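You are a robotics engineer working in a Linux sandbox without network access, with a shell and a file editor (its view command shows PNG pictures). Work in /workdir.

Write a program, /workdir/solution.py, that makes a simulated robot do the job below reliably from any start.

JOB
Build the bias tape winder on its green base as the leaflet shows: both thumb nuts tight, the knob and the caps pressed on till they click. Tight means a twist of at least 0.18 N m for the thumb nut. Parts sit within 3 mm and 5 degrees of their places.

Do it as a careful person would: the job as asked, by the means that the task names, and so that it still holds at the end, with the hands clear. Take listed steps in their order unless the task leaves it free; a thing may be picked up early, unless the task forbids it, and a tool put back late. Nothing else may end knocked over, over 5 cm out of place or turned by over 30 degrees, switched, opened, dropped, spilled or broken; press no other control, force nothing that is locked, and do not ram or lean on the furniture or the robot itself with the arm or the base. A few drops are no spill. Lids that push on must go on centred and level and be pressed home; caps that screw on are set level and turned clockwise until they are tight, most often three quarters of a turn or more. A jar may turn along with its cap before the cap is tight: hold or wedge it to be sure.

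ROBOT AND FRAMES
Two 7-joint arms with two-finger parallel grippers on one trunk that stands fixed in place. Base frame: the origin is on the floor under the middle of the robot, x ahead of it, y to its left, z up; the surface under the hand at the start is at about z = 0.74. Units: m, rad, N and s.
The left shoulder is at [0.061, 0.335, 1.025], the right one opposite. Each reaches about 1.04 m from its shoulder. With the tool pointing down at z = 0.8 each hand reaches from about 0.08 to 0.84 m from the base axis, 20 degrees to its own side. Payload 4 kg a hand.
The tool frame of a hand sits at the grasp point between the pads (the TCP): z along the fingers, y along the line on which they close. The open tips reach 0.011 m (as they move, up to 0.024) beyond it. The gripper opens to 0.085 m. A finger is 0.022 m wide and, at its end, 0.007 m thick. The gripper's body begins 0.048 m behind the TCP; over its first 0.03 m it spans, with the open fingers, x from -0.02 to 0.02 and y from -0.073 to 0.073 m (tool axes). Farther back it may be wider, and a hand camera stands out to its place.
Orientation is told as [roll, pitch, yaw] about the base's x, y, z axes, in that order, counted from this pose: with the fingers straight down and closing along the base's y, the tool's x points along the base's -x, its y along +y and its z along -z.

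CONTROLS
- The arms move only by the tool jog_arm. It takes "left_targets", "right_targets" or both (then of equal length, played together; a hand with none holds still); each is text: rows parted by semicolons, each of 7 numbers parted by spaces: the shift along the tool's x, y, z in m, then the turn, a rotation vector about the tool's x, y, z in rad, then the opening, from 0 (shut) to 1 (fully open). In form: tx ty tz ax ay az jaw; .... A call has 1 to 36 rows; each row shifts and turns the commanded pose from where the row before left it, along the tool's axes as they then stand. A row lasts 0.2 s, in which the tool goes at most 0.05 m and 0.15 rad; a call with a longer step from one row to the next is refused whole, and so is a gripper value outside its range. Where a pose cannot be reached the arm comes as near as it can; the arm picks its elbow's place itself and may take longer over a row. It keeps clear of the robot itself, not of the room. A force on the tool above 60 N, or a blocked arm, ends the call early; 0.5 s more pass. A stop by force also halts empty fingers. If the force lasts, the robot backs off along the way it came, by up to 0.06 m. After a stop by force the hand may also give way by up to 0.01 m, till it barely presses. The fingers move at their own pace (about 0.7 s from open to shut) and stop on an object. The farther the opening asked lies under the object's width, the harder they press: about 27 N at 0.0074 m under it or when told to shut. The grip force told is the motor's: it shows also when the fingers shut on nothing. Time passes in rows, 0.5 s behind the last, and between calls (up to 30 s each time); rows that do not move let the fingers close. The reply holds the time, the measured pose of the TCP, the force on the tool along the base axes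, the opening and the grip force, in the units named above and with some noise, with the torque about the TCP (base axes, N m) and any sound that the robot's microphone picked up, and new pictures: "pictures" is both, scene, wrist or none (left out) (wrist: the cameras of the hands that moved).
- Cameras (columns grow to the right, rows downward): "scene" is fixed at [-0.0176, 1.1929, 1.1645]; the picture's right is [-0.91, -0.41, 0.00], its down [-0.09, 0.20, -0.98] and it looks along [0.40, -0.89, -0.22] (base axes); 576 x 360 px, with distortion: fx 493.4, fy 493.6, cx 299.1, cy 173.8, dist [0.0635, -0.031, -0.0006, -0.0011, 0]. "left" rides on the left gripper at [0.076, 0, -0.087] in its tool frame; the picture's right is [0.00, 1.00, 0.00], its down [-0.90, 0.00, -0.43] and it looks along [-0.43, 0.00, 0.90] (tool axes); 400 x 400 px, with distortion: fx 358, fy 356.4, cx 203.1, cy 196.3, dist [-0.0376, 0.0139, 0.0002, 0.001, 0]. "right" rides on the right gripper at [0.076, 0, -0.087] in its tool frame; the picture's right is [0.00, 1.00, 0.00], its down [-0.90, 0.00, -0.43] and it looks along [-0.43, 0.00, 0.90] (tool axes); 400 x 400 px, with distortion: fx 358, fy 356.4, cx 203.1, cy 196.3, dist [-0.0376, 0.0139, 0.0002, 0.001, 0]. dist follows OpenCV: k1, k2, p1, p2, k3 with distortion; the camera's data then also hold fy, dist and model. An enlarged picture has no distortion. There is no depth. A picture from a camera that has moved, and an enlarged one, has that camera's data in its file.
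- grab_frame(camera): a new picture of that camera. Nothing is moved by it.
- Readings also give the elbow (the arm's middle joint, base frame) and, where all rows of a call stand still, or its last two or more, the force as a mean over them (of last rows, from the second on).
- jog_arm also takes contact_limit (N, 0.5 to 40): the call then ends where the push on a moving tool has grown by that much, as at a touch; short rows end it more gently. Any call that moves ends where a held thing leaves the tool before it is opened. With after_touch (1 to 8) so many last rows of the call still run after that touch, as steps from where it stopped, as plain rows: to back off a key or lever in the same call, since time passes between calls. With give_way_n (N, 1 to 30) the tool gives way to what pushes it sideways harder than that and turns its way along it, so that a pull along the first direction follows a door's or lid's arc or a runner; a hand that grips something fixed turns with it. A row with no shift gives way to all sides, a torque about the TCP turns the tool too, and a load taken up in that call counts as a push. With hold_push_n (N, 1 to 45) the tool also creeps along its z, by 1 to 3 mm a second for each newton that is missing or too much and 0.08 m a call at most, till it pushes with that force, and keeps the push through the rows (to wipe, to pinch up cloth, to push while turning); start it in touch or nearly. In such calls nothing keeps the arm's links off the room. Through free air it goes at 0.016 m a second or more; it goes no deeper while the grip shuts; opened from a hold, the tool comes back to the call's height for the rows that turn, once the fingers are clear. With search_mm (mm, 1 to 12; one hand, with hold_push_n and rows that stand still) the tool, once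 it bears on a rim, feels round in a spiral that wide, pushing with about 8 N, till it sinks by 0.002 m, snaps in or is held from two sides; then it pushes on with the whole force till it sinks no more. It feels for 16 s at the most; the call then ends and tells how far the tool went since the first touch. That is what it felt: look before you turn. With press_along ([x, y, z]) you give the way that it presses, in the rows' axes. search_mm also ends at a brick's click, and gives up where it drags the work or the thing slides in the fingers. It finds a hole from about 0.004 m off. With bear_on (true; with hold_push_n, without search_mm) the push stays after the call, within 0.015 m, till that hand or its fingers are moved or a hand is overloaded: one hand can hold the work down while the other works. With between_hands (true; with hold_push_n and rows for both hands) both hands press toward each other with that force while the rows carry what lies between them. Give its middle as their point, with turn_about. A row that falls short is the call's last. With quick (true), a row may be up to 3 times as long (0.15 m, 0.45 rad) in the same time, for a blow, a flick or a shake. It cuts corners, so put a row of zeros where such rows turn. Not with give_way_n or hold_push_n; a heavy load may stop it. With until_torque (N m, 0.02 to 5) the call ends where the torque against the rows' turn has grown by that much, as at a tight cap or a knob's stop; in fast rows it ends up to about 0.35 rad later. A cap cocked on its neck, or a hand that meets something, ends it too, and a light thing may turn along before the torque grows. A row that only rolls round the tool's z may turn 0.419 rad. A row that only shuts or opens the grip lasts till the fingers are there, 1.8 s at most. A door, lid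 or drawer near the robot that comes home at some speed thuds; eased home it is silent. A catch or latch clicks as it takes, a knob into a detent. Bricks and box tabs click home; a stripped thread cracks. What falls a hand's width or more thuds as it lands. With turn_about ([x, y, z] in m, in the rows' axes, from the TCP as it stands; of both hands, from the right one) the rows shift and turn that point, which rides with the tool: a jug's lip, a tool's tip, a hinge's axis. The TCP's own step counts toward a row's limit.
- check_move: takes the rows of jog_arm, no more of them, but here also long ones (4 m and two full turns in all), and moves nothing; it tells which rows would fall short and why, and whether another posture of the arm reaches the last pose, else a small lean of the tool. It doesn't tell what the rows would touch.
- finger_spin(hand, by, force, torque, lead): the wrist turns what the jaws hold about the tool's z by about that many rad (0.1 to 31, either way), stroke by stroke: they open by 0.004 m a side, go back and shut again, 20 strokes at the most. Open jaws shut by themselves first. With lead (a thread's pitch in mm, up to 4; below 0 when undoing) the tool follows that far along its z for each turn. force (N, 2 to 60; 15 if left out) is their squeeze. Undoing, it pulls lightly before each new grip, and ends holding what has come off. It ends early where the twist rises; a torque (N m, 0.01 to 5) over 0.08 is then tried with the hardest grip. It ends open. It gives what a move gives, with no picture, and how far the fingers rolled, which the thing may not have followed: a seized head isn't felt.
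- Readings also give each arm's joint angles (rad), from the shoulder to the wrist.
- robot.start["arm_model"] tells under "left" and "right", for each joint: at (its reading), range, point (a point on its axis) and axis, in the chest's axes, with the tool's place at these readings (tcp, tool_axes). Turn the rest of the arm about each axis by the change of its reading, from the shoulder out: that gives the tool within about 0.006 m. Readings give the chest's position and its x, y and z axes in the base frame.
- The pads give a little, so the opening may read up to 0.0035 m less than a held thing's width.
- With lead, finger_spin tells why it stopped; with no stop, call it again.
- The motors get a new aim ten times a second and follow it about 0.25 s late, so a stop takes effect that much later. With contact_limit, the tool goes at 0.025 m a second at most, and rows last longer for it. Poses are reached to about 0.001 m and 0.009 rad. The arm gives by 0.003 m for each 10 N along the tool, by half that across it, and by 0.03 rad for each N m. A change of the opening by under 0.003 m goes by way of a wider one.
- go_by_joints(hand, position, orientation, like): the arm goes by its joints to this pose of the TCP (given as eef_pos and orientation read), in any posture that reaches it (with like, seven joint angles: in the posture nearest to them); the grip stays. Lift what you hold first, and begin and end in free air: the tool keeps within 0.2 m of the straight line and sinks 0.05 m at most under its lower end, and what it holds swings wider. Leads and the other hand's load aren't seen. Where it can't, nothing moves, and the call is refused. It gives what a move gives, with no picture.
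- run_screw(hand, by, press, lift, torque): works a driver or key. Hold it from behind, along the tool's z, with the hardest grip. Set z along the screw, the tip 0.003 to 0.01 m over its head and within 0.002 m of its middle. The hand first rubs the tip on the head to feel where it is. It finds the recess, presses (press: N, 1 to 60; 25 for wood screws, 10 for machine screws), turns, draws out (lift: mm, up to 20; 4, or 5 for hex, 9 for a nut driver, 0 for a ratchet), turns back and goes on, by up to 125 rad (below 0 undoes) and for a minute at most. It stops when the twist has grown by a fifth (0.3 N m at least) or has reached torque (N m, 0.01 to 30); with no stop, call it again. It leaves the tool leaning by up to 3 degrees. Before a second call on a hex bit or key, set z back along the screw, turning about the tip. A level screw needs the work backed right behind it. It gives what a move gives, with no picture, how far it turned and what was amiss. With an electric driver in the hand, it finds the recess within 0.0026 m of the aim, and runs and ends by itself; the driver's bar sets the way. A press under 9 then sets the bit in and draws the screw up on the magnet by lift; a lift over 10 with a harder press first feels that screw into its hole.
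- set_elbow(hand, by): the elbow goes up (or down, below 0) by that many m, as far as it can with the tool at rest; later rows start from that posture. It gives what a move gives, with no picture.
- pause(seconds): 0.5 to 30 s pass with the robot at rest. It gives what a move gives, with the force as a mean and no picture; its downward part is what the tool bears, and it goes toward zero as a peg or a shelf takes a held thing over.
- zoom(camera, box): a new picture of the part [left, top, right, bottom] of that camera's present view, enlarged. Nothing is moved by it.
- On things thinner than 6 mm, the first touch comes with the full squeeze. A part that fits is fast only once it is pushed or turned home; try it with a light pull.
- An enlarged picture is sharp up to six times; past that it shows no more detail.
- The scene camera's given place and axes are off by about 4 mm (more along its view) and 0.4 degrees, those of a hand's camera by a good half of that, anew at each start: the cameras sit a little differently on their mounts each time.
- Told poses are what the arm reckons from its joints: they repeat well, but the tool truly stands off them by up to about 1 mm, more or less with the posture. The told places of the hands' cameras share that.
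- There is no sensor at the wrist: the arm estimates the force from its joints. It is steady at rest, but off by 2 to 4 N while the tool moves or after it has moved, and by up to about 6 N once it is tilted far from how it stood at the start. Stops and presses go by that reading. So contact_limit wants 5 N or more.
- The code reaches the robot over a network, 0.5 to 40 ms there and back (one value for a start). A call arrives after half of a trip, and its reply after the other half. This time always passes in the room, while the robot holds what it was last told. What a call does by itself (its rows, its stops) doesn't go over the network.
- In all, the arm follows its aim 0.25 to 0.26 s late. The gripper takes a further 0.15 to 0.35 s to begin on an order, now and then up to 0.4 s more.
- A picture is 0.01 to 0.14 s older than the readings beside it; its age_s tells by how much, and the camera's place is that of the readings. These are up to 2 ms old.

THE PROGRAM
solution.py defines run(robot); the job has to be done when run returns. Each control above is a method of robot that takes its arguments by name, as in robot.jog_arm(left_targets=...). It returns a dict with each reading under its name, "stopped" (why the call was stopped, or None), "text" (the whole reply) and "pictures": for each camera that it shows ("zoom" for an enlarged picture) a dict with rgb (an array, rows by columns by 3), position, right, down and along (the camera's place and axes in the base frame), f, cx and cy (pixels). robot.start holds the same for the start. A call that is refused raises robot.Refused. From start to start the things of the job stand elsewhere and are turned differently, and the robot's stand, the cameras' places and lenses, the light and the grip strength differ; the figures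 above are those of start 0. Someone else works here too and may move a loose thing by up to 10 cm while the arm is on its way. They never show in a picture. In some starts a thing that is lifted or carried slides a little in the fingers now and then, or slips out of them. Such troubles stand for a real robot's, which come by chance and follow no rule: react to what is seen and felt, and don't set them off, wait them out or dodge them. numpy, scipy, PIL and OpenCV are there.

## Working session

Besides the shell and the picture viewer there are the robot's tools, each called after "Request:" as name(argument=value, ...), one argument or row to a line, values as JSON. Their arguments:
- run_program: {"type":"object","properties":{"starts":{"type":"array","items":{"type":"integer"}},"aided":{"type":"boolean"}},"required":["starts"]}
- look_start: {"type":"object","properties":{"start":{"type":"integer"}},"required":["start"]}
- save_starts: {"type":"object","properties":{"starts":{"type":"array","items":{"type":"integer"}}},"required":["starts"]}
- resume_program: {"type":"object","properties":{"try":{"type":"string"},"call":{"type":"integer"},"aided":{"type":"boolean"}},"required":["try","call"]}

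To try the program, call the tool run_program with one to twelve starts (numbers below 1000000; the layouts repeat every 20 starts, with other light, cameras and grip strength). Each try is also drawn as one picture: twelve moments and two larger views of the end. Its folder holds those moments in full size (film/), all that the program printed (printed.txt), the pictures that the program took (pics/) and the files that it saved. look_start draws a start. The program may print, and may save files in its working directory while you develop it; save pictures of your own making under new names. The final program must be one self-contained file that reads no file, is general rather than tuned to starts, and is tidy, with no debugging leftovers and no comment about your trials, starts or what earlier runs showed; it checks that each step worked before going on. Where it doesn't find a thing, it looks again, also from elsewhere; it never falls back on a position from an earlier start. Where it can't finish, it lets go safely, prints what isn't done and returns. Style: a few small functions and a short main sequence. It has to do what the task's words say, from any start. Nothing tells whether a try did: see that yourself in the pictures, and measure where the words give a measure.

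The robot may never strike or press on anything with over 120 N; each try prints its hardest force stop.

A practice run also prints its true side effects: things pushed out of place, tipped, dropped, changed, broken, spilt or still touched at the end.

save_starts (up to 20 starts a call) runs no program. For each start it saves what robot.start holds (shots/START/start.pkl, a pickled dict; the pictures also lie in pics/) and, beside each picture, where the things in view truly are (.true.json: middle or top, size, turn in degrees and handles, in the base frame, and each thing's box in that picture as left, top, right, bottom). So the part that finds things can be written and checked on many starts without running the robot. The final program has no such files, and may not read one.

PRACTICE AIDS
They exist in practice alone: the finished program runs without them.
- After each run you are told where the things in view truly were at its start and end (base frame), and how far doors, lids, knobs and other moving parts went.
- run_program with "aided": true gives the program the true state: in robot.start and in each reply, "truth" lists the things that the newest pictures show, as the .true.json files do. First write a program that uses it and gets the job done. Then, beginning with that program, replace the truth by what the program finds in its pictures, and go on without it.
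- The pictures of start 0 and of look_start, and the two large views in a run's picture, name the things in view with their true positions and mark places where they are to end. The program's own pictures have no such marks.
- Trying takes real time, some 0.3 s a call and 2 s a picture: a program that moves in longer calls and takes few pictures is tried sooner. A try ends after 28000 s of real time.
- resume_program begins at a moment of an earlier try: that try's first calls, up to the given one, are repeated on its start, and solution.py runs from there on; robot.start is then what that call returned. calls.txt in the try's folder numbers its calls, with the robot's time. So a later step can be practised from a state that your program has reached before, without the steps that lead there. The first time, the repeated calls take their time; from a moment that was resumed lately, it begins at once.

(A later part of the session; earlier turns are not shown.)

```bash
cd /workdir; for s in 2 3 5 12 16 18; do echo "$s $(stat -c %y runs/013_start$s/solution.py | cut -c12-19) $(stat -c %y runs/013_start$s/log.pkl | cut -c12-19)"; done; echo; sed -n '/===== 3/,$p' runs/013_start5/trace.txt | grep -v '^  File\|^    ' | cut -c1-260
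```

```text
2 15:26:50 15:38:08
3 15:26:52 15:47:35
5 15:27:19 15:35:46
12 15:26:51 15:45:30
16 15:26:52 15:33:48
18 15:27:22 15:34:41

  96  209.2 ===== 3 large gear real 312
  96  209.2   plan left 0.19 lean 0.00 at [366.53 142.42 740.    -2.79]
 100  215.1   fit 22 inspect l agr 0.49 d [-0.4 -0.1  0.   0.   0.   0.6] err [-0.2  0.4  0.5] tilt 0
 100  215.1 !! the large gear lies otherwise than it seemed; trying again
 100  215.1   plan left 0.19 lean 0.00 at [366.82 142.78 740.   -15.53]
 104  221.6   fit 23 inspect l agr 0.02 d [-0.4  0.1  0.  -0.   0.  -0. ] err [-75.2  44.6   0.6] tilt 0
 104  221.6 !! the large gear is not where it was; looking again
 110  230.2   plan left 0.27 lean 0.00 at [392.97 233.78 740.   -40.08]
 113  235.4   fit 25 inspect l agr 0.49 d [-0.1 -0.1  0.  -0.   0.  -0. ] err [0.1 0.8 0.5] tilt 0
 113  235.4 !! the large gear lies otherwise than it seemed; trying again
 113  235.4   plan left 0.27 lean 0.00 at [392.39 233.73 740.   -14.38]
 117  241.6   fit 26 inspect l agr 0.51 d [-0.  -0.2 -0.  -0.  -0.   0.1] err [-0.3  0.5  0.5] tilt 0
 123  253.9   fit 27 check_hold l agr 0.56 d [-0.3  0.1  0.5 -0.   0.1 -0.1] err [-0.2  0.3  0.4] tilt 0
 125  263.3   sunk short 0.73 F [0.4 1.2 0.4] gap 24.00 41.30
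 128  266.1   fit 28 inspect l agr 0.61 d [-0.4  0.2  0.9 -0.  -0.1  0.2] err [-0.8  0.9  1.4] tilt 0
 128  266.1 mounted large gear [-66.69  -0.91  10.88   0.07  -0.01  90.06]
 128  266.1 ===== 4 idler gear real 396
 128  266.1   plan left 0.10 lean 0.00 at [509.08 154.49 740.     0.81]
 132  274.1   fit 29 inspect l agr 0.62 d [-0.2 -0.1  0.  -0.  -0.  -0. ] err [ 0.8  0.4 -0. ] tilt 0
 138  285.2   fit 30 check_hold l agr 0.54 d [-0.2  0.   0.3 -0.  -0.1  0.2] err [-0.4  0.6  0.1] tilt 0
 140  292.1   sunk short 0.38 F [ 0.2  2.  -1.2] gap 23.60 36.20
 143  294.9   fit 31 inspect l agr 0.54 d [-0.1 -0.2 -0.1 -0.1 -0.1 -0.2] err [-0.7  0.4  0.9] tilt 0
 143  294.9 mounted idler gear [ 8.89 -0.93 10.86  0.06  0.14 -8.53]
 143  294.9 ===== 5 small gear real 436
 143  294.9   plan left 0.54 lean 0.00 at [626.18 219.85 740.   -18.93]
 147  304.1   fit 32 inspect l agr 0.66 d [-0.5  0.2  0.  -0.   0.  -0.2] err [-0.1  0.5  0.5] tilt 0
 153  315.5   fit 33 check_hold l agr 0.60 d [ 1.   0.1  0.7 -0.  -0.  -0.1] err [-0.8  0.5  1. ] tilt 0
 156  328.4   sunk short 0.55 F [1.1 1.2 2.7] gap 24.00 39.50
 159  331.3   fit 34 inspect l agr 0.62 d [ 0.1 -0.3 -0.1  0.  -0.1  0. ] err [-1.2  0.6  2.4] tilt 0
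 159  331.3 mounted small gear [61.44 -0.93 11.92 -0.04  0.14  0.58]
 159  331.3 ===== 6 bridge pillar real 481
 159  331.3   plan right 0.30 lean 0.00 at [284.44 103.55 740.    -1.95]
 165  348.4   fit 35 inspect r agr 0.85 d [ 0.4  0.3  0.  -0.   0.   0.3] err [0.6 0.  0.5] tilt 0
 169  357.4   > jog_arm {} z 936.3 F [0.1, 0.4, -0.5] T [-0.08, -0.04, 0.04] gap 7.60 0.00 heard: thud, thud, thud, thud | stopped in row 10 (right hand): the held thing left the tool; the commanded pose is now the measured one
 169  357.4 !! the right hand was stopped on its way; trying again
 169  357.4 Traceback (most recent call last):
<run_path>.Trouble: the right hand was stopped on its way

 169  357.4 !! t)
<run_path>.Trouble: the right hand was stopped on its way
```

```bash
cd /workdir && f(){ grep -v '^  File\|^    \|^$' | cut -c1-220; }; sed -n '/===== 6/,$p' runs/013_start2/trace.txt | f | head -22; echo; sed -n '/===== 2/,/===== 3/p' runs/013_start16/trace.txt | f; echo;  sed -n '/===== 2/,$p' runs/013_start18/trace.txt | f | head -12; echo; sed -n '/===== 8/,$p' runs/013_start3/trace.txt | f
```

```text
 141  294.0 ===== 6 bridge pillar real 442
 141  294.0   plan left 0.10 lean 0.00 at [599.01 429.73 740.    -0.95]
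 145  303.7   fit 31 inspect l agr 0.90 d [-0.3 -0.2 -0.  -0.  -0.   1.7] err [0.4 0.6 0.5] tilt 0
 147  308.1 !! the fingers missed the bridge pillar; looking again
 149  310.9   plan left 0.10 lean 0.00 at [581.75 366.53 740.    -2.  ]
 153  316.5   fit 32 inspect l agr 0.83 d [-0.  -0.3  0.  -0.  -0.  -1.4] err [-0.1 -0.1  0.5] tilt 0
 159  326.7   fit 33 check_hold l agr 0.72 d [ 0.7  0.2 -1.  -0.   0.9  0.5] err [ 1.6 -0.4 -1.4] tilt 0
 161  330.9   > jog_arm {'contact_limit': 9} z 836.5 F [-1.1, 0.8, 1.5] T [0.05, 0.06, 0.28] gap 17.90 17.90 stopped in row 7 (left hand): CONTACT
 162  332.5   > jog_arm {'contact_limit': 9} z 835.3 F [-0.1, -0.2, -0.5] T [0.14, 0.05, 0.13] gap 17.90 17.90 stopped in row 5 (left hand): CONTACT
 162  332.5   sunk short 51.71 F [-0.1 -0.2 -0.5] gap 17.90 17.90
 164  334.2   fit 34 check_hold l agr 0.70 d [ 0.3 -0.1  2.1 -0.  -6.6  2.6] err [ 1.  -0.3  0.1] tilt 8
 166  346.0   sunk short 1.00 F [ 0.3 -1.   0.7] gap 17.90 18.00
 169  348.8   fit 35 inspect l agr 0.60 d [ 0.1  0.2 -0.1 -0.2  0.   0.2] err [ 0.6 -0.4  1.5] tilt 0
 169  348.8 mounted bridge pillar [-143.68    0.22    0.93    0.14   -0.01    0.26]
 169  348.8 ===== 7 bridge pillar real 509
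 175  361.3   plan right 2.77 lean 0.40 at [ 808.88 -112.87  740.      0.06]
 178  370.1   fit 37 inspect r agr 0.08 d [-1.1 -0.7  0.4 -0.1  0.  -0.2] err [-157.5 -369.2   51.7] tilt 0
 178  370.1 !! the bridge pillar is not where it was; looking again
 184  382.3   plan right 0.23 lean 0.00 at [ 563.67 -256.42  740.     -0.05]
 187  386.6   fit 39 inspect r agr 0.03 d [ 0.1  0.1  0.   0.  -0.  -0. ] err [400.4 221.5 -12.7] tilt 0
 187  386.6 !! the bridge pillar is not where it was; looking again
 211  415.1   plan right 3.32 lean 0.40 at [ 808.87 -109.44  740.     -0.02]

  79  171.8 ===== 2 thrust collar real 273
  79  171.8   plan left 1.17 lean 0.20 at [749.11 375.75 740.     1.63]
  83  178.5   fit 19 inspect l agr 0.76 d [ 0.2  0.   0.   0.1 -0.  -0.4] err [-0.1  0.4 -0. ] tilt 0
  89  188.5   fit 20 check_hold l agr 0.67 d [-0.2 -0.1  0.2  0.  -0.1  0.7] err [-0.7  0.  -0.3] tilt 0
  92  199.2   sunk short 0.42 F [-0.9 -1.2  2.1] gap 19.60 34.90
  95  202.1   fit 21 inspect l agr 0.59 d [ 0.1  0.2  0.6 -0.   0.  -0.1] err [-2.1 -0.2  2.2] tilt 0
  95  202.1 !! the thrust collar has not gone all the way down; trying again
  95  202.1   plan left 1.95 lean 0.40 at [567.96  53.69 756.54 -75.15]
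  99  211.1   fit 22 inspect l agr 0.64 d [ 0.8 -0.1 -0.3  0.3  0.   0.6] err [0.2 0.5 2.7] tilt 0
 105  219.6   fit 23 check_hold l agr 0.61 d [-0.7 -0.2 -1.1  0.   0.6  1.5] err [-0.8  0.8  1.7] tilt 1
 108  230.8   sunk short 0.33 F [-3.2  3.2  3.2] gap 19.20 28.40
 111  233.6   fit 24 inspect l agr 0.71 d [0.4 0.1 0.8 0.1 0.  0.1] err [0.7 0.8 0.7] tilt 0
 111  233.6 mounted thrust collar [60.57  0.5   0.9   0.02  0.01  0.14]
 111  233.6 ===== 3 large gear real 352

  77  164.9 ===== 2 thrust collar real 251
  77  164.9   plan left 0.77 lean 0.00 at [475.06 227.55 740.    -4.38]
  83  176.4   fit 19 inspect l agr 0.69 d [-0.1 -0.2 -0.  -0.  -0.   0.2] err [0.4 0.3 0. ] tilt 0
  89  186.5   fit 20 check_hold l agr 0.53 d [-0.2  0.6  0.8  0.  -0.4 -0.1] err [0.7 1.  0.2] tilt 0
  92  197.2   sunk short -1.26 F [-1.1  1.5  1.4] gap 19.60 36.10
  95  200.6   fit 21 inspect l agr 0.61 d [ 0.1  0.3  0.1 -0.1  0.   0.4] err [-0.2  0.4  3.1] tilt 0
  95  200.6 !! the thrust collar has not gone all the way down; trying again
  95  200.6   plan left 1.89 lean 0.40 at [ 516.66 -145.22  757.09  -59.53]
  99  206.3   fit 22 inspect l agr 0.67 d [-0.3  0.4 -0.1  0.1 -0.  -0.2] err [-0.4  0.7  3.2] tilt 0
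 101  211.2 !! the fingers missed the thrust collar; looking again
 178  350.9 Traceback (most recent call last):
<run_path>.Trouble: no thrust collar is to be seen

 172  365.6 ===== 8 bridge plate real 526
 172  365.6   plan left 0.91 lean 0.20 at [687.79  48.72 740.   -80.07]
 176  371.5   fit 37 inspect l agr 0.86 d [ 0.   0.   0.  -0.  -0.   0.1] err [-0.   0.3 -0. ] tilt 0
 182  381.8   fit 38 check_hold l agr 0.72 d [ 0.   0.1 -2.  -0.  -0.1 -0.2] err [-1.3  0.5  0.1] tilt 0
 184  388.2   sunk short -0.18 F [ 0.5  0.1 -0.8] gap 38.00 27.90
 185  388.2   fit 39 check_hold l agr 0.77 d [-0.1  0.  -0.1 -0.  -0.   0.1] err [-1.1  0.1 -0.2] tilt 0
 187  393.6   > jog_arm {'contact_limit': 9} z 825.4 F [1.6, -1.7, -1.8] T [0.05, 0.2, -0.1] gap 38.00 27.20 stopped in row 13 (left hand): CONTACT
 188  395.4   > jog_arm {'contact_limit': 9} z 821.7 F [0.7, -0.9, -2.5] T [-0.15, -0.02, 0.02] gap 38.00 27.20 stopped in row 6 (left hand): CONTACT
 189  396.8   > jog_arm {'contact_limit': 9} z 821.4 F [0.2, -1.1, -1.7] T [0.05, -0.06, -0.08] gap 38.00 27.50 stopped in row 4 (left hand): CONTACT
 189  396.8   sunk short 6.36 F [ 0.2 -1.1 -1.7] gap 38.00 27.50
 192  399.6   fit 40 inspect l agr 0.76 d [ 0.   0.3  0.  -0.1 -0.2  0. ] err [-0.3 -0.5  2. ] tilt 0
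 192  399.6 mounted bridge plate [-0.09  0.47 35.03  0.05  0.23  0.13]
 192  399.6 ===== 9 thumb nut real 573
 192  399.6   plan left 0.77 lean 0.00 at [411.51  32.56 740.     2.07]
 196  409.6   fit 41 inspect l agr 0.68 d [ 0.3  0.1  0.  -0.  -0.   0.2] err [0.4 0.6 0. ] tilt 0
 202  419.7   fit 42 check_hold l agr 0.65 d [-0.2  0.2  0.3 -0.  -0.1  0.2] err [-0.3  0.6  0.6] tilt 0
 204  424.8   > jog_arm {'contact_limit': 9} z 827.9 F [0.2, -1.7, 1.3] T [0.24, 0.01, -0.1] gap 27.60 24.60 stopped in row 10 (left hand): CONTACT
 205  426.1   > jog_arm {'contact_limit': 9} z 827.5 F [1.0, -2.1, 0.0] T [0.31, 0.04, -0.07] gap 27.20 24.10 stopped in row 4 (left hand): CONTACT
 205  426.1   sunk short 7.25 F [ 1.  -2.1  0. ] gap 27.20 24.10
 208  429.0   fit 43 inspect l agr 0.64 d [-0.  -0.2 -0.1  0.  -0.  -0.5] err [-0.1  0.3  0.9] tilt 0
 213  439.7   sunk short 0.56 F [-0.5 -0.8  0.7] gap 38.40 0.00
 230  531.4   > finger_spin {'hand': 'left', 'by': 6, 'force': 50, 'torque': 0.3, 'lead': 1.25} z 823.0 F [-0.6, -0.5, -1.5] T [-0.05, -0.18, 0.02] gap 41.60 0.00 fingers rolled: 0.367 | strokes: 2 | stopped: the twist a
 233  534.2   fit 44 inspect l agr 0.71 d [-0.2 -0.  -0.   0.  -0.1  1.1] err [ 0.9  0.  -1.1] tilt 0
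 233  534.2 mounted thumb nut [-142.24   -0.24   39.93   -0.14   -0.1    60.68]
 233  534.2 ===== 10 thumb nut real 746
 233  534.2   plan left 1.49 lean 0.00 at [369.44 293.65 740.     0.84]
 237  541.9   fit 45 inspect l agr 0.65 d [ 0.1 -0.3  0.  -0.  -0.  -0.4] err [-0.6  0.6  0. ] tilt 0
 243  552.4   fit 46 check_hold l agr 0.61 d [ 0.   0.3 -0.  -0.  -0.4 -0.1] err [ 0.9 -0.3 -0. ] tilt 1
 245  557.0   > jog_arm {'contact_limit': 9} z 828.6 F [0.2, 1.6, 1.1] T [-0.36, 0.04, -0.09] gap 26.80 24.30 stopped in row 10 (left hand): CONTACT
 246  558.4   > jog_arm {'contact_limit': 9} z 828.6 F [-0.1, -0.4, 1.2] T [-0.13, -0.02, -0.1] gap 26.80 24.50 stopped in row 4 (left hand): CONTACT
 246  558.4   sunk short 7.49 F [-0.1 -0.4  1.2] gap 26.80 24.50
 249  561.2   fit 47 inspect l agr 0.67 d [-0.1  0.2  0.6 -0.1 -0.1  0.3] err [ 0.6  0.5 -0.4] tilt 0
 249  561.2 mounted thumb nut [142.32  -0.32  47.55   0.08   0.05 105.36]
 249  561.2 ===== 11 guide roller real 780
 249  561.2   plan right 0.49 lean 0.00 at [ 570.94 -233.68  740.     -0.27]
 255  573.5   fit 48 inspect r agr 0.77 d [ 0.1 -0.2 -0.   0.  -0.   0.3] err [0.7 0.  0. ] tilt 0
 261  584.2   fit 49 check_hold r agr 0.55 d [-0.4  0.1  0.7  0.  -0.2 -0.1] err [-0.1  0.3  0.6] tilt 0
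 263  591.0   sunk short 0.44 F [ 1.  -3.5  1.1] gap 18.00 26.40
 266  593.9   fit 50 inspect r agr 0.62 d [-0.   0.1 -0.7  0.1  0.   0.2] err [0.2 0.2 0.3] tilt 0
 266  593.9 mounted guide roller [107.17 -43.99  40.26   0.01  -0.08  30.16]
 266  593.9 ===== 12 crank arm real 819
 270  600.7   fit 51 inspect r agr 0.62 d [-0.  -0.  -0.  -0.   0.  -0.1] err [-0.   0.3  1.6] tilt 0
 270  600.7   plan left 1.50 lean 0.00 at [ 408.76  -83.59  740.   -170.92]
 276  617.8   fit 52 inspect l agr 0.03 d [-0.3 -0.5  0.  -0.   0.  -1.2] err [ 12.6 -58.5   0.5] tilt 0
 276  617.8 !! the crank arm is not where it was; looking again
 282  626.9   fit 53 inspect l agr 0.75 d [-0.   0.2 -0.   0.   0.   0.1] err [-0.7  0.   1.6] tilt 0
 288  640.8   plan left 1.48 lean 0.00 at [ 383.42  -34.85  740.   -169.8 ]
 293  655.0   fit 55 inspect l agr 0.79 d [ 0.2 -0.2  0.  -0.  -0.  -0.1] err [-0.3 -0.2  0.5] tilt 0
 299  665.8   fit 56 check_hold l agr 0.74 d [ 0.1  0.2 -0.3 -0.  -0.3  0.7] err [ 0.2  0.3 -0.3] tilt 0
 301  671.2   sunk short -0.53 F [ 0.2 -0.4  2.2] gap 34.00 23.90
 304  674.0   fit 57 inspect l agr 0.70 d [ 0.1  0.1 -0.6 -0.1 -0.   0. ] err [-0.4  0.4  0.9] tilt 3
 304  674.0 mounted crank arm [-67.19   0.47  43.42   0.07   0.04  -0.02]
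 304  674.0 ===== 13 lower reel flange real 904
 308  679.2   fit 58 inspect l agr 0.75 d [-0.1  0.1 -0.  -0.   0.   0.2] err [-1.1  0.   2.2] tilt 0
 308  679.2   plan right 0.78 lean 0.00 at [ 431.39 -292.92  740.     29.03]
 314  692.7   fit 59 inspect r agr 0.64 d [ 0.3 -0.2  0.  -0.  -0.  -2.4] err [-0.1 -0.1  0. ] tilt 0
 320  702.9   fit 60 check_hold r agr 0.66 d [ 0.1  0.1  0.4  0.  -0.1  4.9] err [-0.3 -0.2  0.9] tilt 0
 322  711.9   sunk short 0.27 F [-1.7  0.   4.2] gap 32.80 25.00
 325  714.7   fit 61 inspect r agr 0.59 d [-0.1 -0.   0.6  0.   0.   0.6] err [ 0.4 -0.1  0.6] tilt 0
 325  714.7 mounted lower reel flange [ 59.27  -0.01  43.59  -0.02  -0.02 179.97]
 325  714.7 ===== 14 knob real 951
 329  721.0   fit 62 inspect r agr 0.61 d [ 0.  -0.5 -0.  -0.   0.   0.5] err [ 0.4 -0.1  0.9] tilt 3
 329  721.0   plan right 0.43 lean 0.00 at [432.44  89.58 740.    -1.33]
 333  727.4   fit 63 inspect r agr 0.50 d [ 0.  -0.2 -0.   0.   0.  -0.4]
 339  737.7   fit 64 check_hold r agr 0.64 d [-0.9  0.1  1.  -0.   0.1  0.3]
 341  742.9   sunk short 0.11 F [ 0.1 -1.   2.8] gap 22.80 25.60
 344  745.7   fit 65 inspect r agr 0.53 d [ 0.   0.  -0.4 -0.   0.   1.8]
 344  745.7 !! the knob has not gone all the way down; trying again
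 348  750.1   fit 66 inspect r agr 0.65 d [-0.2 -0.1  0.   0.  -0.   0.9] err [0.1 0.1 0.9] tilt 3
 348  750.1   plan right 0.25 lean 0.00 at [518.78  88.75 813.13  92.12]
 352  754.4   fit 67 inspect r agr 0.55 d [ 0.   0.   0.  -0.  -0.   0.9]
 358  762.2   fit 68 check_hold r agr 0.63 d [-0.4  0.3 -1.5  0.   2.5  1.2]
 360  768.1   sunk short 0.88 F [ 0.6 -0.9  2.7] gap 22.80 25.50
 363  770.9   fit 69 inspect r agr 0.53 d [ 0.1 -0.   0.1  0.1  0.   1.2]
 363  770.9 !! the knob has not gone all the way down; trying again
 367  775.1   fit 70 inspect r agr 0.68 d [-0.3 -0.2  0.   0.   0.   1.2] err [0.5 0.3 0.9] tilt 3
 367  775.1   plan right 0.24 lean 0.00 at [519.34  88.97 813.62  92.41]
 371  779.8   fit 71 inspect r agr 0.55 d [-0.2 -0.1 -0.  -0.  -0.   1. ]
 377  787.5   fit 72 check_hold r agr 0.62 d [-0.4  0.3 -2.4  0.   2.2  1.4]
 379  793.2   sunk short 0.66 F [0.2 0.5 1.4] gap 22.80 25.00
 380  794.5   > jog_arm {} z 843.7 F [1.0, 0.0, 0.2] T [-0.13, 0.21, -0.07] gap 33.60 0.10 heard: snap
 382  796.1   fit 73 inspect r agr 0.51 d [ 0.  -0.2  0.3  0.1  0.   0.6]
 388  803.8 mounted knob [ -23.8     2.81   57.75   -0.08   -0.01 -176.91]
 388  803.8 ===== 15 reel core real 1068
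 388  803.8   plan right 0.27 lean 0.00 at [ 462.84 -184.82  740.     -0.76]
 392  810.5   fit 74 inspect r agr 0.54 d [ 0.6 -0.1 -0.  -0.  -0.  -1.5] err [ 0.8 -0.2  0.5] tilt 0
 393  813.8   > jog_arm {'contact_limit': 9} z 761.9 F [0.2, 1.6, 6.6] T [0.15, -0.04, 0.08] gap 44.80 3.80 stopped in row 13 (right hand): CONTACT
 393  813.8 !! the fingers met something at the reel core; looking again
 399  822.8   plan right 0.27 lean 0.00 at [ 462.44 -185.84  740.      0.68]
 402  828.7   fit 76 inspect r agr 0.54 d [ 0.6  0.2 -0.   0.  -0.   1.1] err [1.2 0.2 0.5] tilt 0
 408  839.4   fit 77 check_hold r agr 0.56 d [-0.6  0.1  0.7  0.  -0.4  0.3] err [0.4 0.6 0.4] tilt 0
 410  848.0   sunk short 0.90 F [-0.4 -1.8  5.8] gap 40.00 5.00
 413  850.8   fit 78 inspect r agr 0.60 d [-0.1  0.2 -0.1 -0.  -0.  -1.2] err [-0.6  0.1  1.9] tilt 0
 413  850.8 mounted reel core [  59.32    0.24   48.4     0.06    0.03 -166.24]
 413  850.8 ===== 16 upper reel flange real 1127
 413  850.8   plan right 0.79 lean 0.00 at [ 698.52 -197.41  740.     -0.11]
 417  857.9   fit 79 inspect r agr 0.71 d [ 0.  -0.1  0.   0.  -0.   0.8] err [ 0.3  0.2 -0. ] tilt 0
 423  868.2   fit 80 check_hold r agr 0.55 d [-0.4  0.1  0.6 -0.  -0.  -0.2] err [0.6 0.4 0.7] tilt 0
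 425  874.2   sunk short 1.22 F [-0.1 -0.4  1.7] gap 22.00 25.30
 428  876.8   fit 81 inspect r agr 0.65 d [-0.3 -0.3  1.1 -0.  -0.1 -0.3] err [0.1 0.2 0.6] tilt 0
 428  876.8 mounted upper reel flange [ 59.91   0.32  72.58  -0.02   0.13 179.72]
 428  876.8 ===== 17 cap real 1162
 428  876.8   plan right 1.07 lean 0.00 at [ 575.99 -173.59  740.      0.42]
 432  884.5   fit 82 inspect r agr 0.68 d [ 0.3  0.  -0.   0.  -0.   0.1]
 438  894.4   fit 83 check_hold r agr 0.56 d [ 0.7  0.1 -0.7  0.  -1.  -0.1]
 440  898.5   sunk short 0.23 F [0.5 0.  1.5] gap 22.00 24.90
 443  901.3   fit 84 inspect r agr 0.55 d [ 0.  -0.2 -0.8  0.1 -0.  -0.1]
 448  907.7   > jog_arm {'hold_push_n': 20} z 850.3 F [-3.6, -5.7, 20.2] T [-0.32, 0.52, 0.02] gap 0.00 17.90 heard: snap
 449  909.0 mounted cap [-68.51   0.46  59.24  -0.04  -0.06 104.94]
 449  909.0 ===== 18 cap real 1199
 449  909.0   plan right 0.57 lean 0.00 at [600.68 -83.83 740.     3.36]
 453  914.8   fit 85 inspect r agr 0.64 d [ 0.2 -0.  -0.   0.  -0.   0.1]
 454  917.9   > jog_arm {'contact_limit': 9} z 763.4 F [-1.1, -1.4, 0.8] T [-0.01, 0.06, 0.02] gap 33.20 0.10 stopped in row 12 (right hand): CONTACT
 459  923.6   fit 86 check_hold r agr 0.65 d [ 0.4  0.2 -0.4 -0.  -1.   0.1]
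 461  928.0   sunk short 0.47 F [-2.7  0.1  1.5] gap 21.20 24.00
 464  930.8   fit 87 inspect r agr 0.78 d [-0.1 -0.1  0.9  0.  -0.  -0.2]
 469  937.0   > jog_arm {'hold_push_n': 20} z 882.4 F [-3.2, -4.0, 19.4] T [-0.34, 0.32, 0.14] gap 0.00 17.50 heard: snap
 470  938.3 mounted cap [ 59.97   0.02  89.86  -0.02   0.03 104.82]
```

```bash
cd /workdir && ls && wc -l src/*.py hooks.py exp.py && cat src/p0_head.py src/p1_shapes.py
```

```text
ba0.py
build.sh
dev.py
exp.py
hooks.py
lib0.py
m8.pkl
m9.pkl
montage.py
ortho0.py
pics
runs
shots
solution.py
src
src_old
start0
t1.py
t10.py
t11.py
t12.py
t2.py
t3.py
t4.py
t5.py
t6.py
t7.py
t8.py
t9.py
v
   78 src/p0_head.py
  161 src/p1_shapes.py
  157 src/p2_vision.py
   99 src/p3_parts.py
   99 src/p4_find.py
  170 src/p5_arm.py
   74 src/p6_plan.py
  285 src/p7_task.py
   77 hooks.py
    1 exp.py
 1201 total
"""Builds the bias tape winder on its green base, in the order of the leaflet.

Every part has a small shape model. Fitting its edges to the hand cameras' pictures tells
where it lies, how it sits in the fingers and whether it has gone to its place.
Poses are 4 x 4 matrices. Lengths are in m, except in the shape tables, which are in mm.
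"""
import re
from dataclasses import dataclass
from functools import cached_property
from itertools import product

import cv2
import numpy as np
from numpy.linalg import inv, norm
from scipy.spatial.transform import Rotation

MM = 0.001
TURN = 2 * np.pi
TABLE_Z = 0.74


class Trouble(Exception):
    """A step did not work out."""


class Lost(Trouble):
    """A part is not where it was thought to be."""


# ---------------------------------------------------------------- poses

def pose(x=0.0, y=0.0, z=0.0, roll=0.0, pitch=0.0, yaw=0.0):
    matrix = np.eye(4)
    matrix[:3, :3] = Rotation.from_euler("xyz", [roll, pitch, yaw]).as_matrix()
    matrix[:3, 3] = x, y, z
    return matrix


def apply(matrix, points):
    return np.asarray(points, float) @ matrix[:3, :3].T + matrix[:3, 3]


def nudged(matrix, shift=(0, 0, 0), turn=(0, 0, 0)):
    """The pose shifted, and turned about its own origin, both along the outer axes."""
    result = matrix.copy()
    result[:3, :3] = Rotation.from_rotvec(turn).as_matrix() @ matrix[:3, :3]
    result[:3, 3] += shift
    return result


def raised(matrix, by):
    return nudged(matrix, (0, 0, by))


def yaw_of(matrix):
    return np.arctan2(matrix[1, 0], matrix[0, 0])


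def tilt_of(matrix):
    return np.arccos(np.clip(matrix[2, 2], -1, 1))


def turn_of(matrix):
    return Rotation.from_matrix(matrix[:3, :3]).as_rotvec()


def apart(a, b):
    return norm(a[:3, 3] - b[:3, 3])


def wrapped(angle, period=TURN):
    return (angle + period / 2) % period - period / 2


def unit(vectors):
    return vectors / (norm(vectors, axis=-1, keepdims=True) + 1e-12)


# ---------------------------------------------------------------- shapes

def polygon(corners):
    angles = np.arange(corners) * TURN / corners
    return np.c_[np.cos(angles), np.sin(angles)]


def toothed(teeth):
    """The outline of a module 3 gear with a tooth on its x axis."""
    flank = np.array([-3.7 - 2.3j, -1.6 - 2.05j, 0 - 1.85j, 2.4 - 0.8j]) + 1.5 * teeth
    rim = np.outer(np.exp(1j * TURN * np.arange(teeth) / teeth), np.r_[flank, flank[::-1].conj()]).ravel()
    return np.c_[rim.real, rim.imag]


def link(x0, radius0, x1, radius1):
    """The outline round two discs on the x axis."""
    ends = np.r_[polygon(16) * radius0 + (x0, 0), polygon(16) * radius1 + (x1, 0)]
    return cv2.convexHull(ends.astype(np.float32))[:, 0].astype(float)


def spread(loop, count):
    """Evenly spaced points on a closed line, and the line's direction at each."""
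    sides = np.roll(loop, -1, axis=0) - loop
    starts = np.r_[0, np.cumsum(norm(sides, axis=1))]
    way = (np.arange(count) + 0.5) * starts[-1] / count
    side = np.searchsorted(starts, way) - 1
    along = unit(sides[side])
    return loop[side] + along * (way - starts[side])[:, None], along


class Loft:
    """A solid or a hole: an outline that is scaled by a profile of (scale, z), from the foot up."""

    def __init__(self, outline, profile, at=(0, 0), hole=False):
        self.scales, self.heights = np.array(profile, float).T * MM
        self.at, self.hole = np.array(at) * MM, hole
        self.rings = np.array([np.c_[outline * scale + self.at, np.full(len(outline), z)]
                               for scale, z in zip(self.scales, self.heights)])
        self.low, self.high = self.rings.min((0, 1)) - MM, self.rings.max((0, 1)) + MM
        rim = spread(outline, 2000)[0]
        self.radii = np.interp(np.linspace(-np.pi, np.pi, 1441), np.arctan2(rim[:, 1], rim[:, 0]),
                               norm(rim, axis=1), period=TURN)

    def holds(self, points, margin):
        """Which points lie more than margin inside."""
        result = np.all((points > self.low) & (points < self.high), axis=-1)
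        flat, z = points[result][:, :2] - self.at, points[result][:, 2]
        scales = [np.interp(z + side * margin, self.heights, self.scales, -1, -1) for side in (-1, 1)]
        scale = np.minimum(*scales) if margin > 0 else np.maximum(*scales)
        radius = self.radii[np.rint(np.arctan2(flat[:, 1], flat[:, 0]) * 1440 / TURN).astype(int) + 720]
        result[result] = norm(flat, axis=1) < radius * scale - margin
        return result

    def rims(self):
        for ring in self.rings:
            length = norm(np.roll(ring, 1, axis=0) - ring, axis=1).sum()
            yield spread(ring, int(np.clip(length / (1.5 * MM), 20, 201)))

    def flanks(self, eye):
        """Points and directions on the lines where the side turns away from the eye."""
        for foot, top in zip(self.rings, self.rings[1:]):
            count = int((top[0, 2] - foot[0, 2]) / (1.5 * MM))
            facing = (np.cross(np.roll(foot, -1, axis=0) - foot, top - foot) * (eye - foot)).sum(1) > 0
            for i in np.flatnonzero(facing != np.roll(facing, 1)) if count else ():
                steps = (np.arange(count)[:, None] + 0.5) / count
                yield foot[i] + steps * (top[i] - foot[i]), np.tile(unit(top[i] - foot[i]), (count, 1))


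class Shape:
    """Solids less holes. A part's origin is in the middle of its foot."""

    RAY = np.r_[np.geomspace(0.6, 30, 30), np.arange(34, 130, 4)] * MM

    def __init__(self, *lofts):
        self.lofts = sorted(lofts, key=lambda loft: loft.hole)
        self.rims = [rim for loft in lofts for rim in loft.rims()]
        self.corners = np.concatenate([points for points, _ in self.rims])
        self.low, self.high = self.corners.min(0), self.corners.max(0)
        self.middle, self.size = (self.low + self.high) / 2, self.high - self.low
        self.radius = norm(self.corners - self.middle, axis=1).max()
        grid = np.random.default_rng(0).uniform(self.low, self.high, (3000, 3))
        self.body = grid[self.holds(grid, 0.5 * MM)][:300]
        self.cloud = self.corners[np.unique(self.corners // (4 * MM), axis=0, return_index=True)[1]]

    def holds(self, points, margin=0.2 * MM):
        inside = np.zeros(points.shape[:-1], bool)
        for loft in self.lofts:
            inside = inside & ~loft.holds(points, -margin) if loft.hole else inside | loft.holds(points, margin)
        return inside

    def hides(self, points, eye):
        rays = points[:, None] + unit(eye - points)[:, None] * self.RAY[:, None]
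        return self.holds(rays).any(1)

    def edges(self, eye):
        """Points and directions on the edges that the eye sees."""
        lines = self.rims + [line for loft in self.lofts for line in loft.flanks(eye)]
        points, along = map(np.concatenate, zip(*lines))
        seen = ~self.hides(points, eye) & ~self.holds(points)
        return points[seen], along[seen]


ROUND = polygon(48)
SQUARE = np.array([(1, 1), (-1, 1), (-1, -1), (1, -1)], float)


def turned(*profile, at=(0, 0)):
    return Loft(ROUND, profile, at)


def bore(radius, top, chamfer=0.0, at=(0, 0), outline=ROUND):
    mouth = [(radius, top - chamfer)] if chamfer else []
    return Loft(outline, [(radius, 0), *mouth, (radius + chamfer, top)], at, hole=True)


def block(x, y, z):
    """A box between the given limits."""
    return Loft(SQUARE * (np.ptp(x) / 2, np.ptp(y) / 2), [(1, z[0]), (1, z[1])], (np.mean(x), np.mean(y)))


def gear(teeth, *hub):
    return Shape(Loft(toothed(teeth), [(1, 0), (1, 10)]), *hub)


def pin(radius, top, at, foot=0):
    return turned((radius, foot), (radius, top - 1.5), (radius - 1, top), at=at)


SQUARE_HUB = turned((11.9, 10), (11.9, 32.6)), Loft(SQUARE, [(8.3, 33), (8.3, 43.5), (6.8, 45)]), bore(5.25, 45)
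STUDS, STUD_TOP = [(-142.6, 0), (142.2, 0)], 55.3
SHAFTS, SHAFT_TOPS = [(-67.8, 0), (8.1, 0), (60.1, 0)], (67.3, 45.3, 99.3)
POST, POST_TOP = (107.1, -44), 76.2
CRANK_PIN = (44, 0)

SHAPES = {
    "base": Shape(Loft(SQUARE * (167, 55.6), [(1, -13), (1, -1.2)], at=(0, -6)),
                  *[pin(3.9, STUD_TOP, at) for at in STUDS], *[pin(4.95, top, at) for at, top in zip(SHAFTS, SHAFT_TOPS)],
                  turned((6.9, 0), (6.9, 40.5), at=POST), pin(3, POST_TOP, POST, foot=41),
                  *[turned((3.95, 0), (3.95, 1.6), at=at) for at in product((-155.2, 155.2), (-50, 38))]),
    "leaflet": Shape(*[block((-215, 215), (0.58 * z - 2, 160), (z, z + 20)) for z in range(0, 260, 20)]),
    "square hub": Shape(*SQUARE_HUB),
    "thrust collar": Shape(turned((10, 0.5), (10, 9.5), (9.5, 10)), bore(5.35, 10, 0.65)),
    "large gear": gear(28, *SQUARE_HUB),
    "idler gear": gear(22, turned((11.9, 10), (11.9, 21.6), (11.5, 22)), bore(5.25, 22)),
    "small gear": gear(12, *SQUARE_HUB),
    "bridge pillar": Shape(turned((9, 0.4), (9, 32.6), (8.6, 33)), bore(4.35, 33, 0.65)),
    "bridge plate": Shape(Loft(link(-138.5, 19, 138.5, 19), [(1, 0), (1, 8)]),
                          *[bore(radius, 8, at=at) for radius, at in zip((4.3, 4.3, 12.4, 5.6, 12.4), STUDS + SHAFTS)]),
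    "thumb nut": Shape(turned((8, 0), (8, 6), (13.8, 6), (13.8, 15.2), (13, 16)), bore(4.1, 16, 0.8)),
    "guide roller": Shape(turned((9.5, 0), (9.5, 2.9), (8, 4.7), (8, 27.3), (9.5, 29.1), (9.5, 32)), bore(3.3, 32, 0.5)),
    "crank arm": Shape(Loft(link(0, 17, 44, 10), [(1, 0), (1, 12.8)]), bore(8.7, 12.8, outline=SQUARE),
                       pin(3.95, 33, CRANK_PIN, foot=12.8)),
    "lower reel flange": Shape(turned((45, 0), (45, 3.5), (16.4, 3.5), (16.4, 14.5), (14.9, 16)),
                               bore(8.7, 16, outline=SQUARE)),
    "reel core": Shape(turned((20.3, 0.4), (20.3, 24.6), (19.9, 25)), bore(16.9, 25, 0.65)),
    "upper reel flange": Shape(turned((45, 0), (45, 3.5), (11, 3.5), (11, 15.5), (10.5, 16)), bore(5.3, 16, 0.5)),
    "knob": Shape(turned((8.8, 0), (11.2, 5), (11.2, 30.1), (8.8, 35))),
    "cap": Shape(turned((10, 0), (10.9, 1.2), (10.9, 12), (7.9, 16))),
}
```

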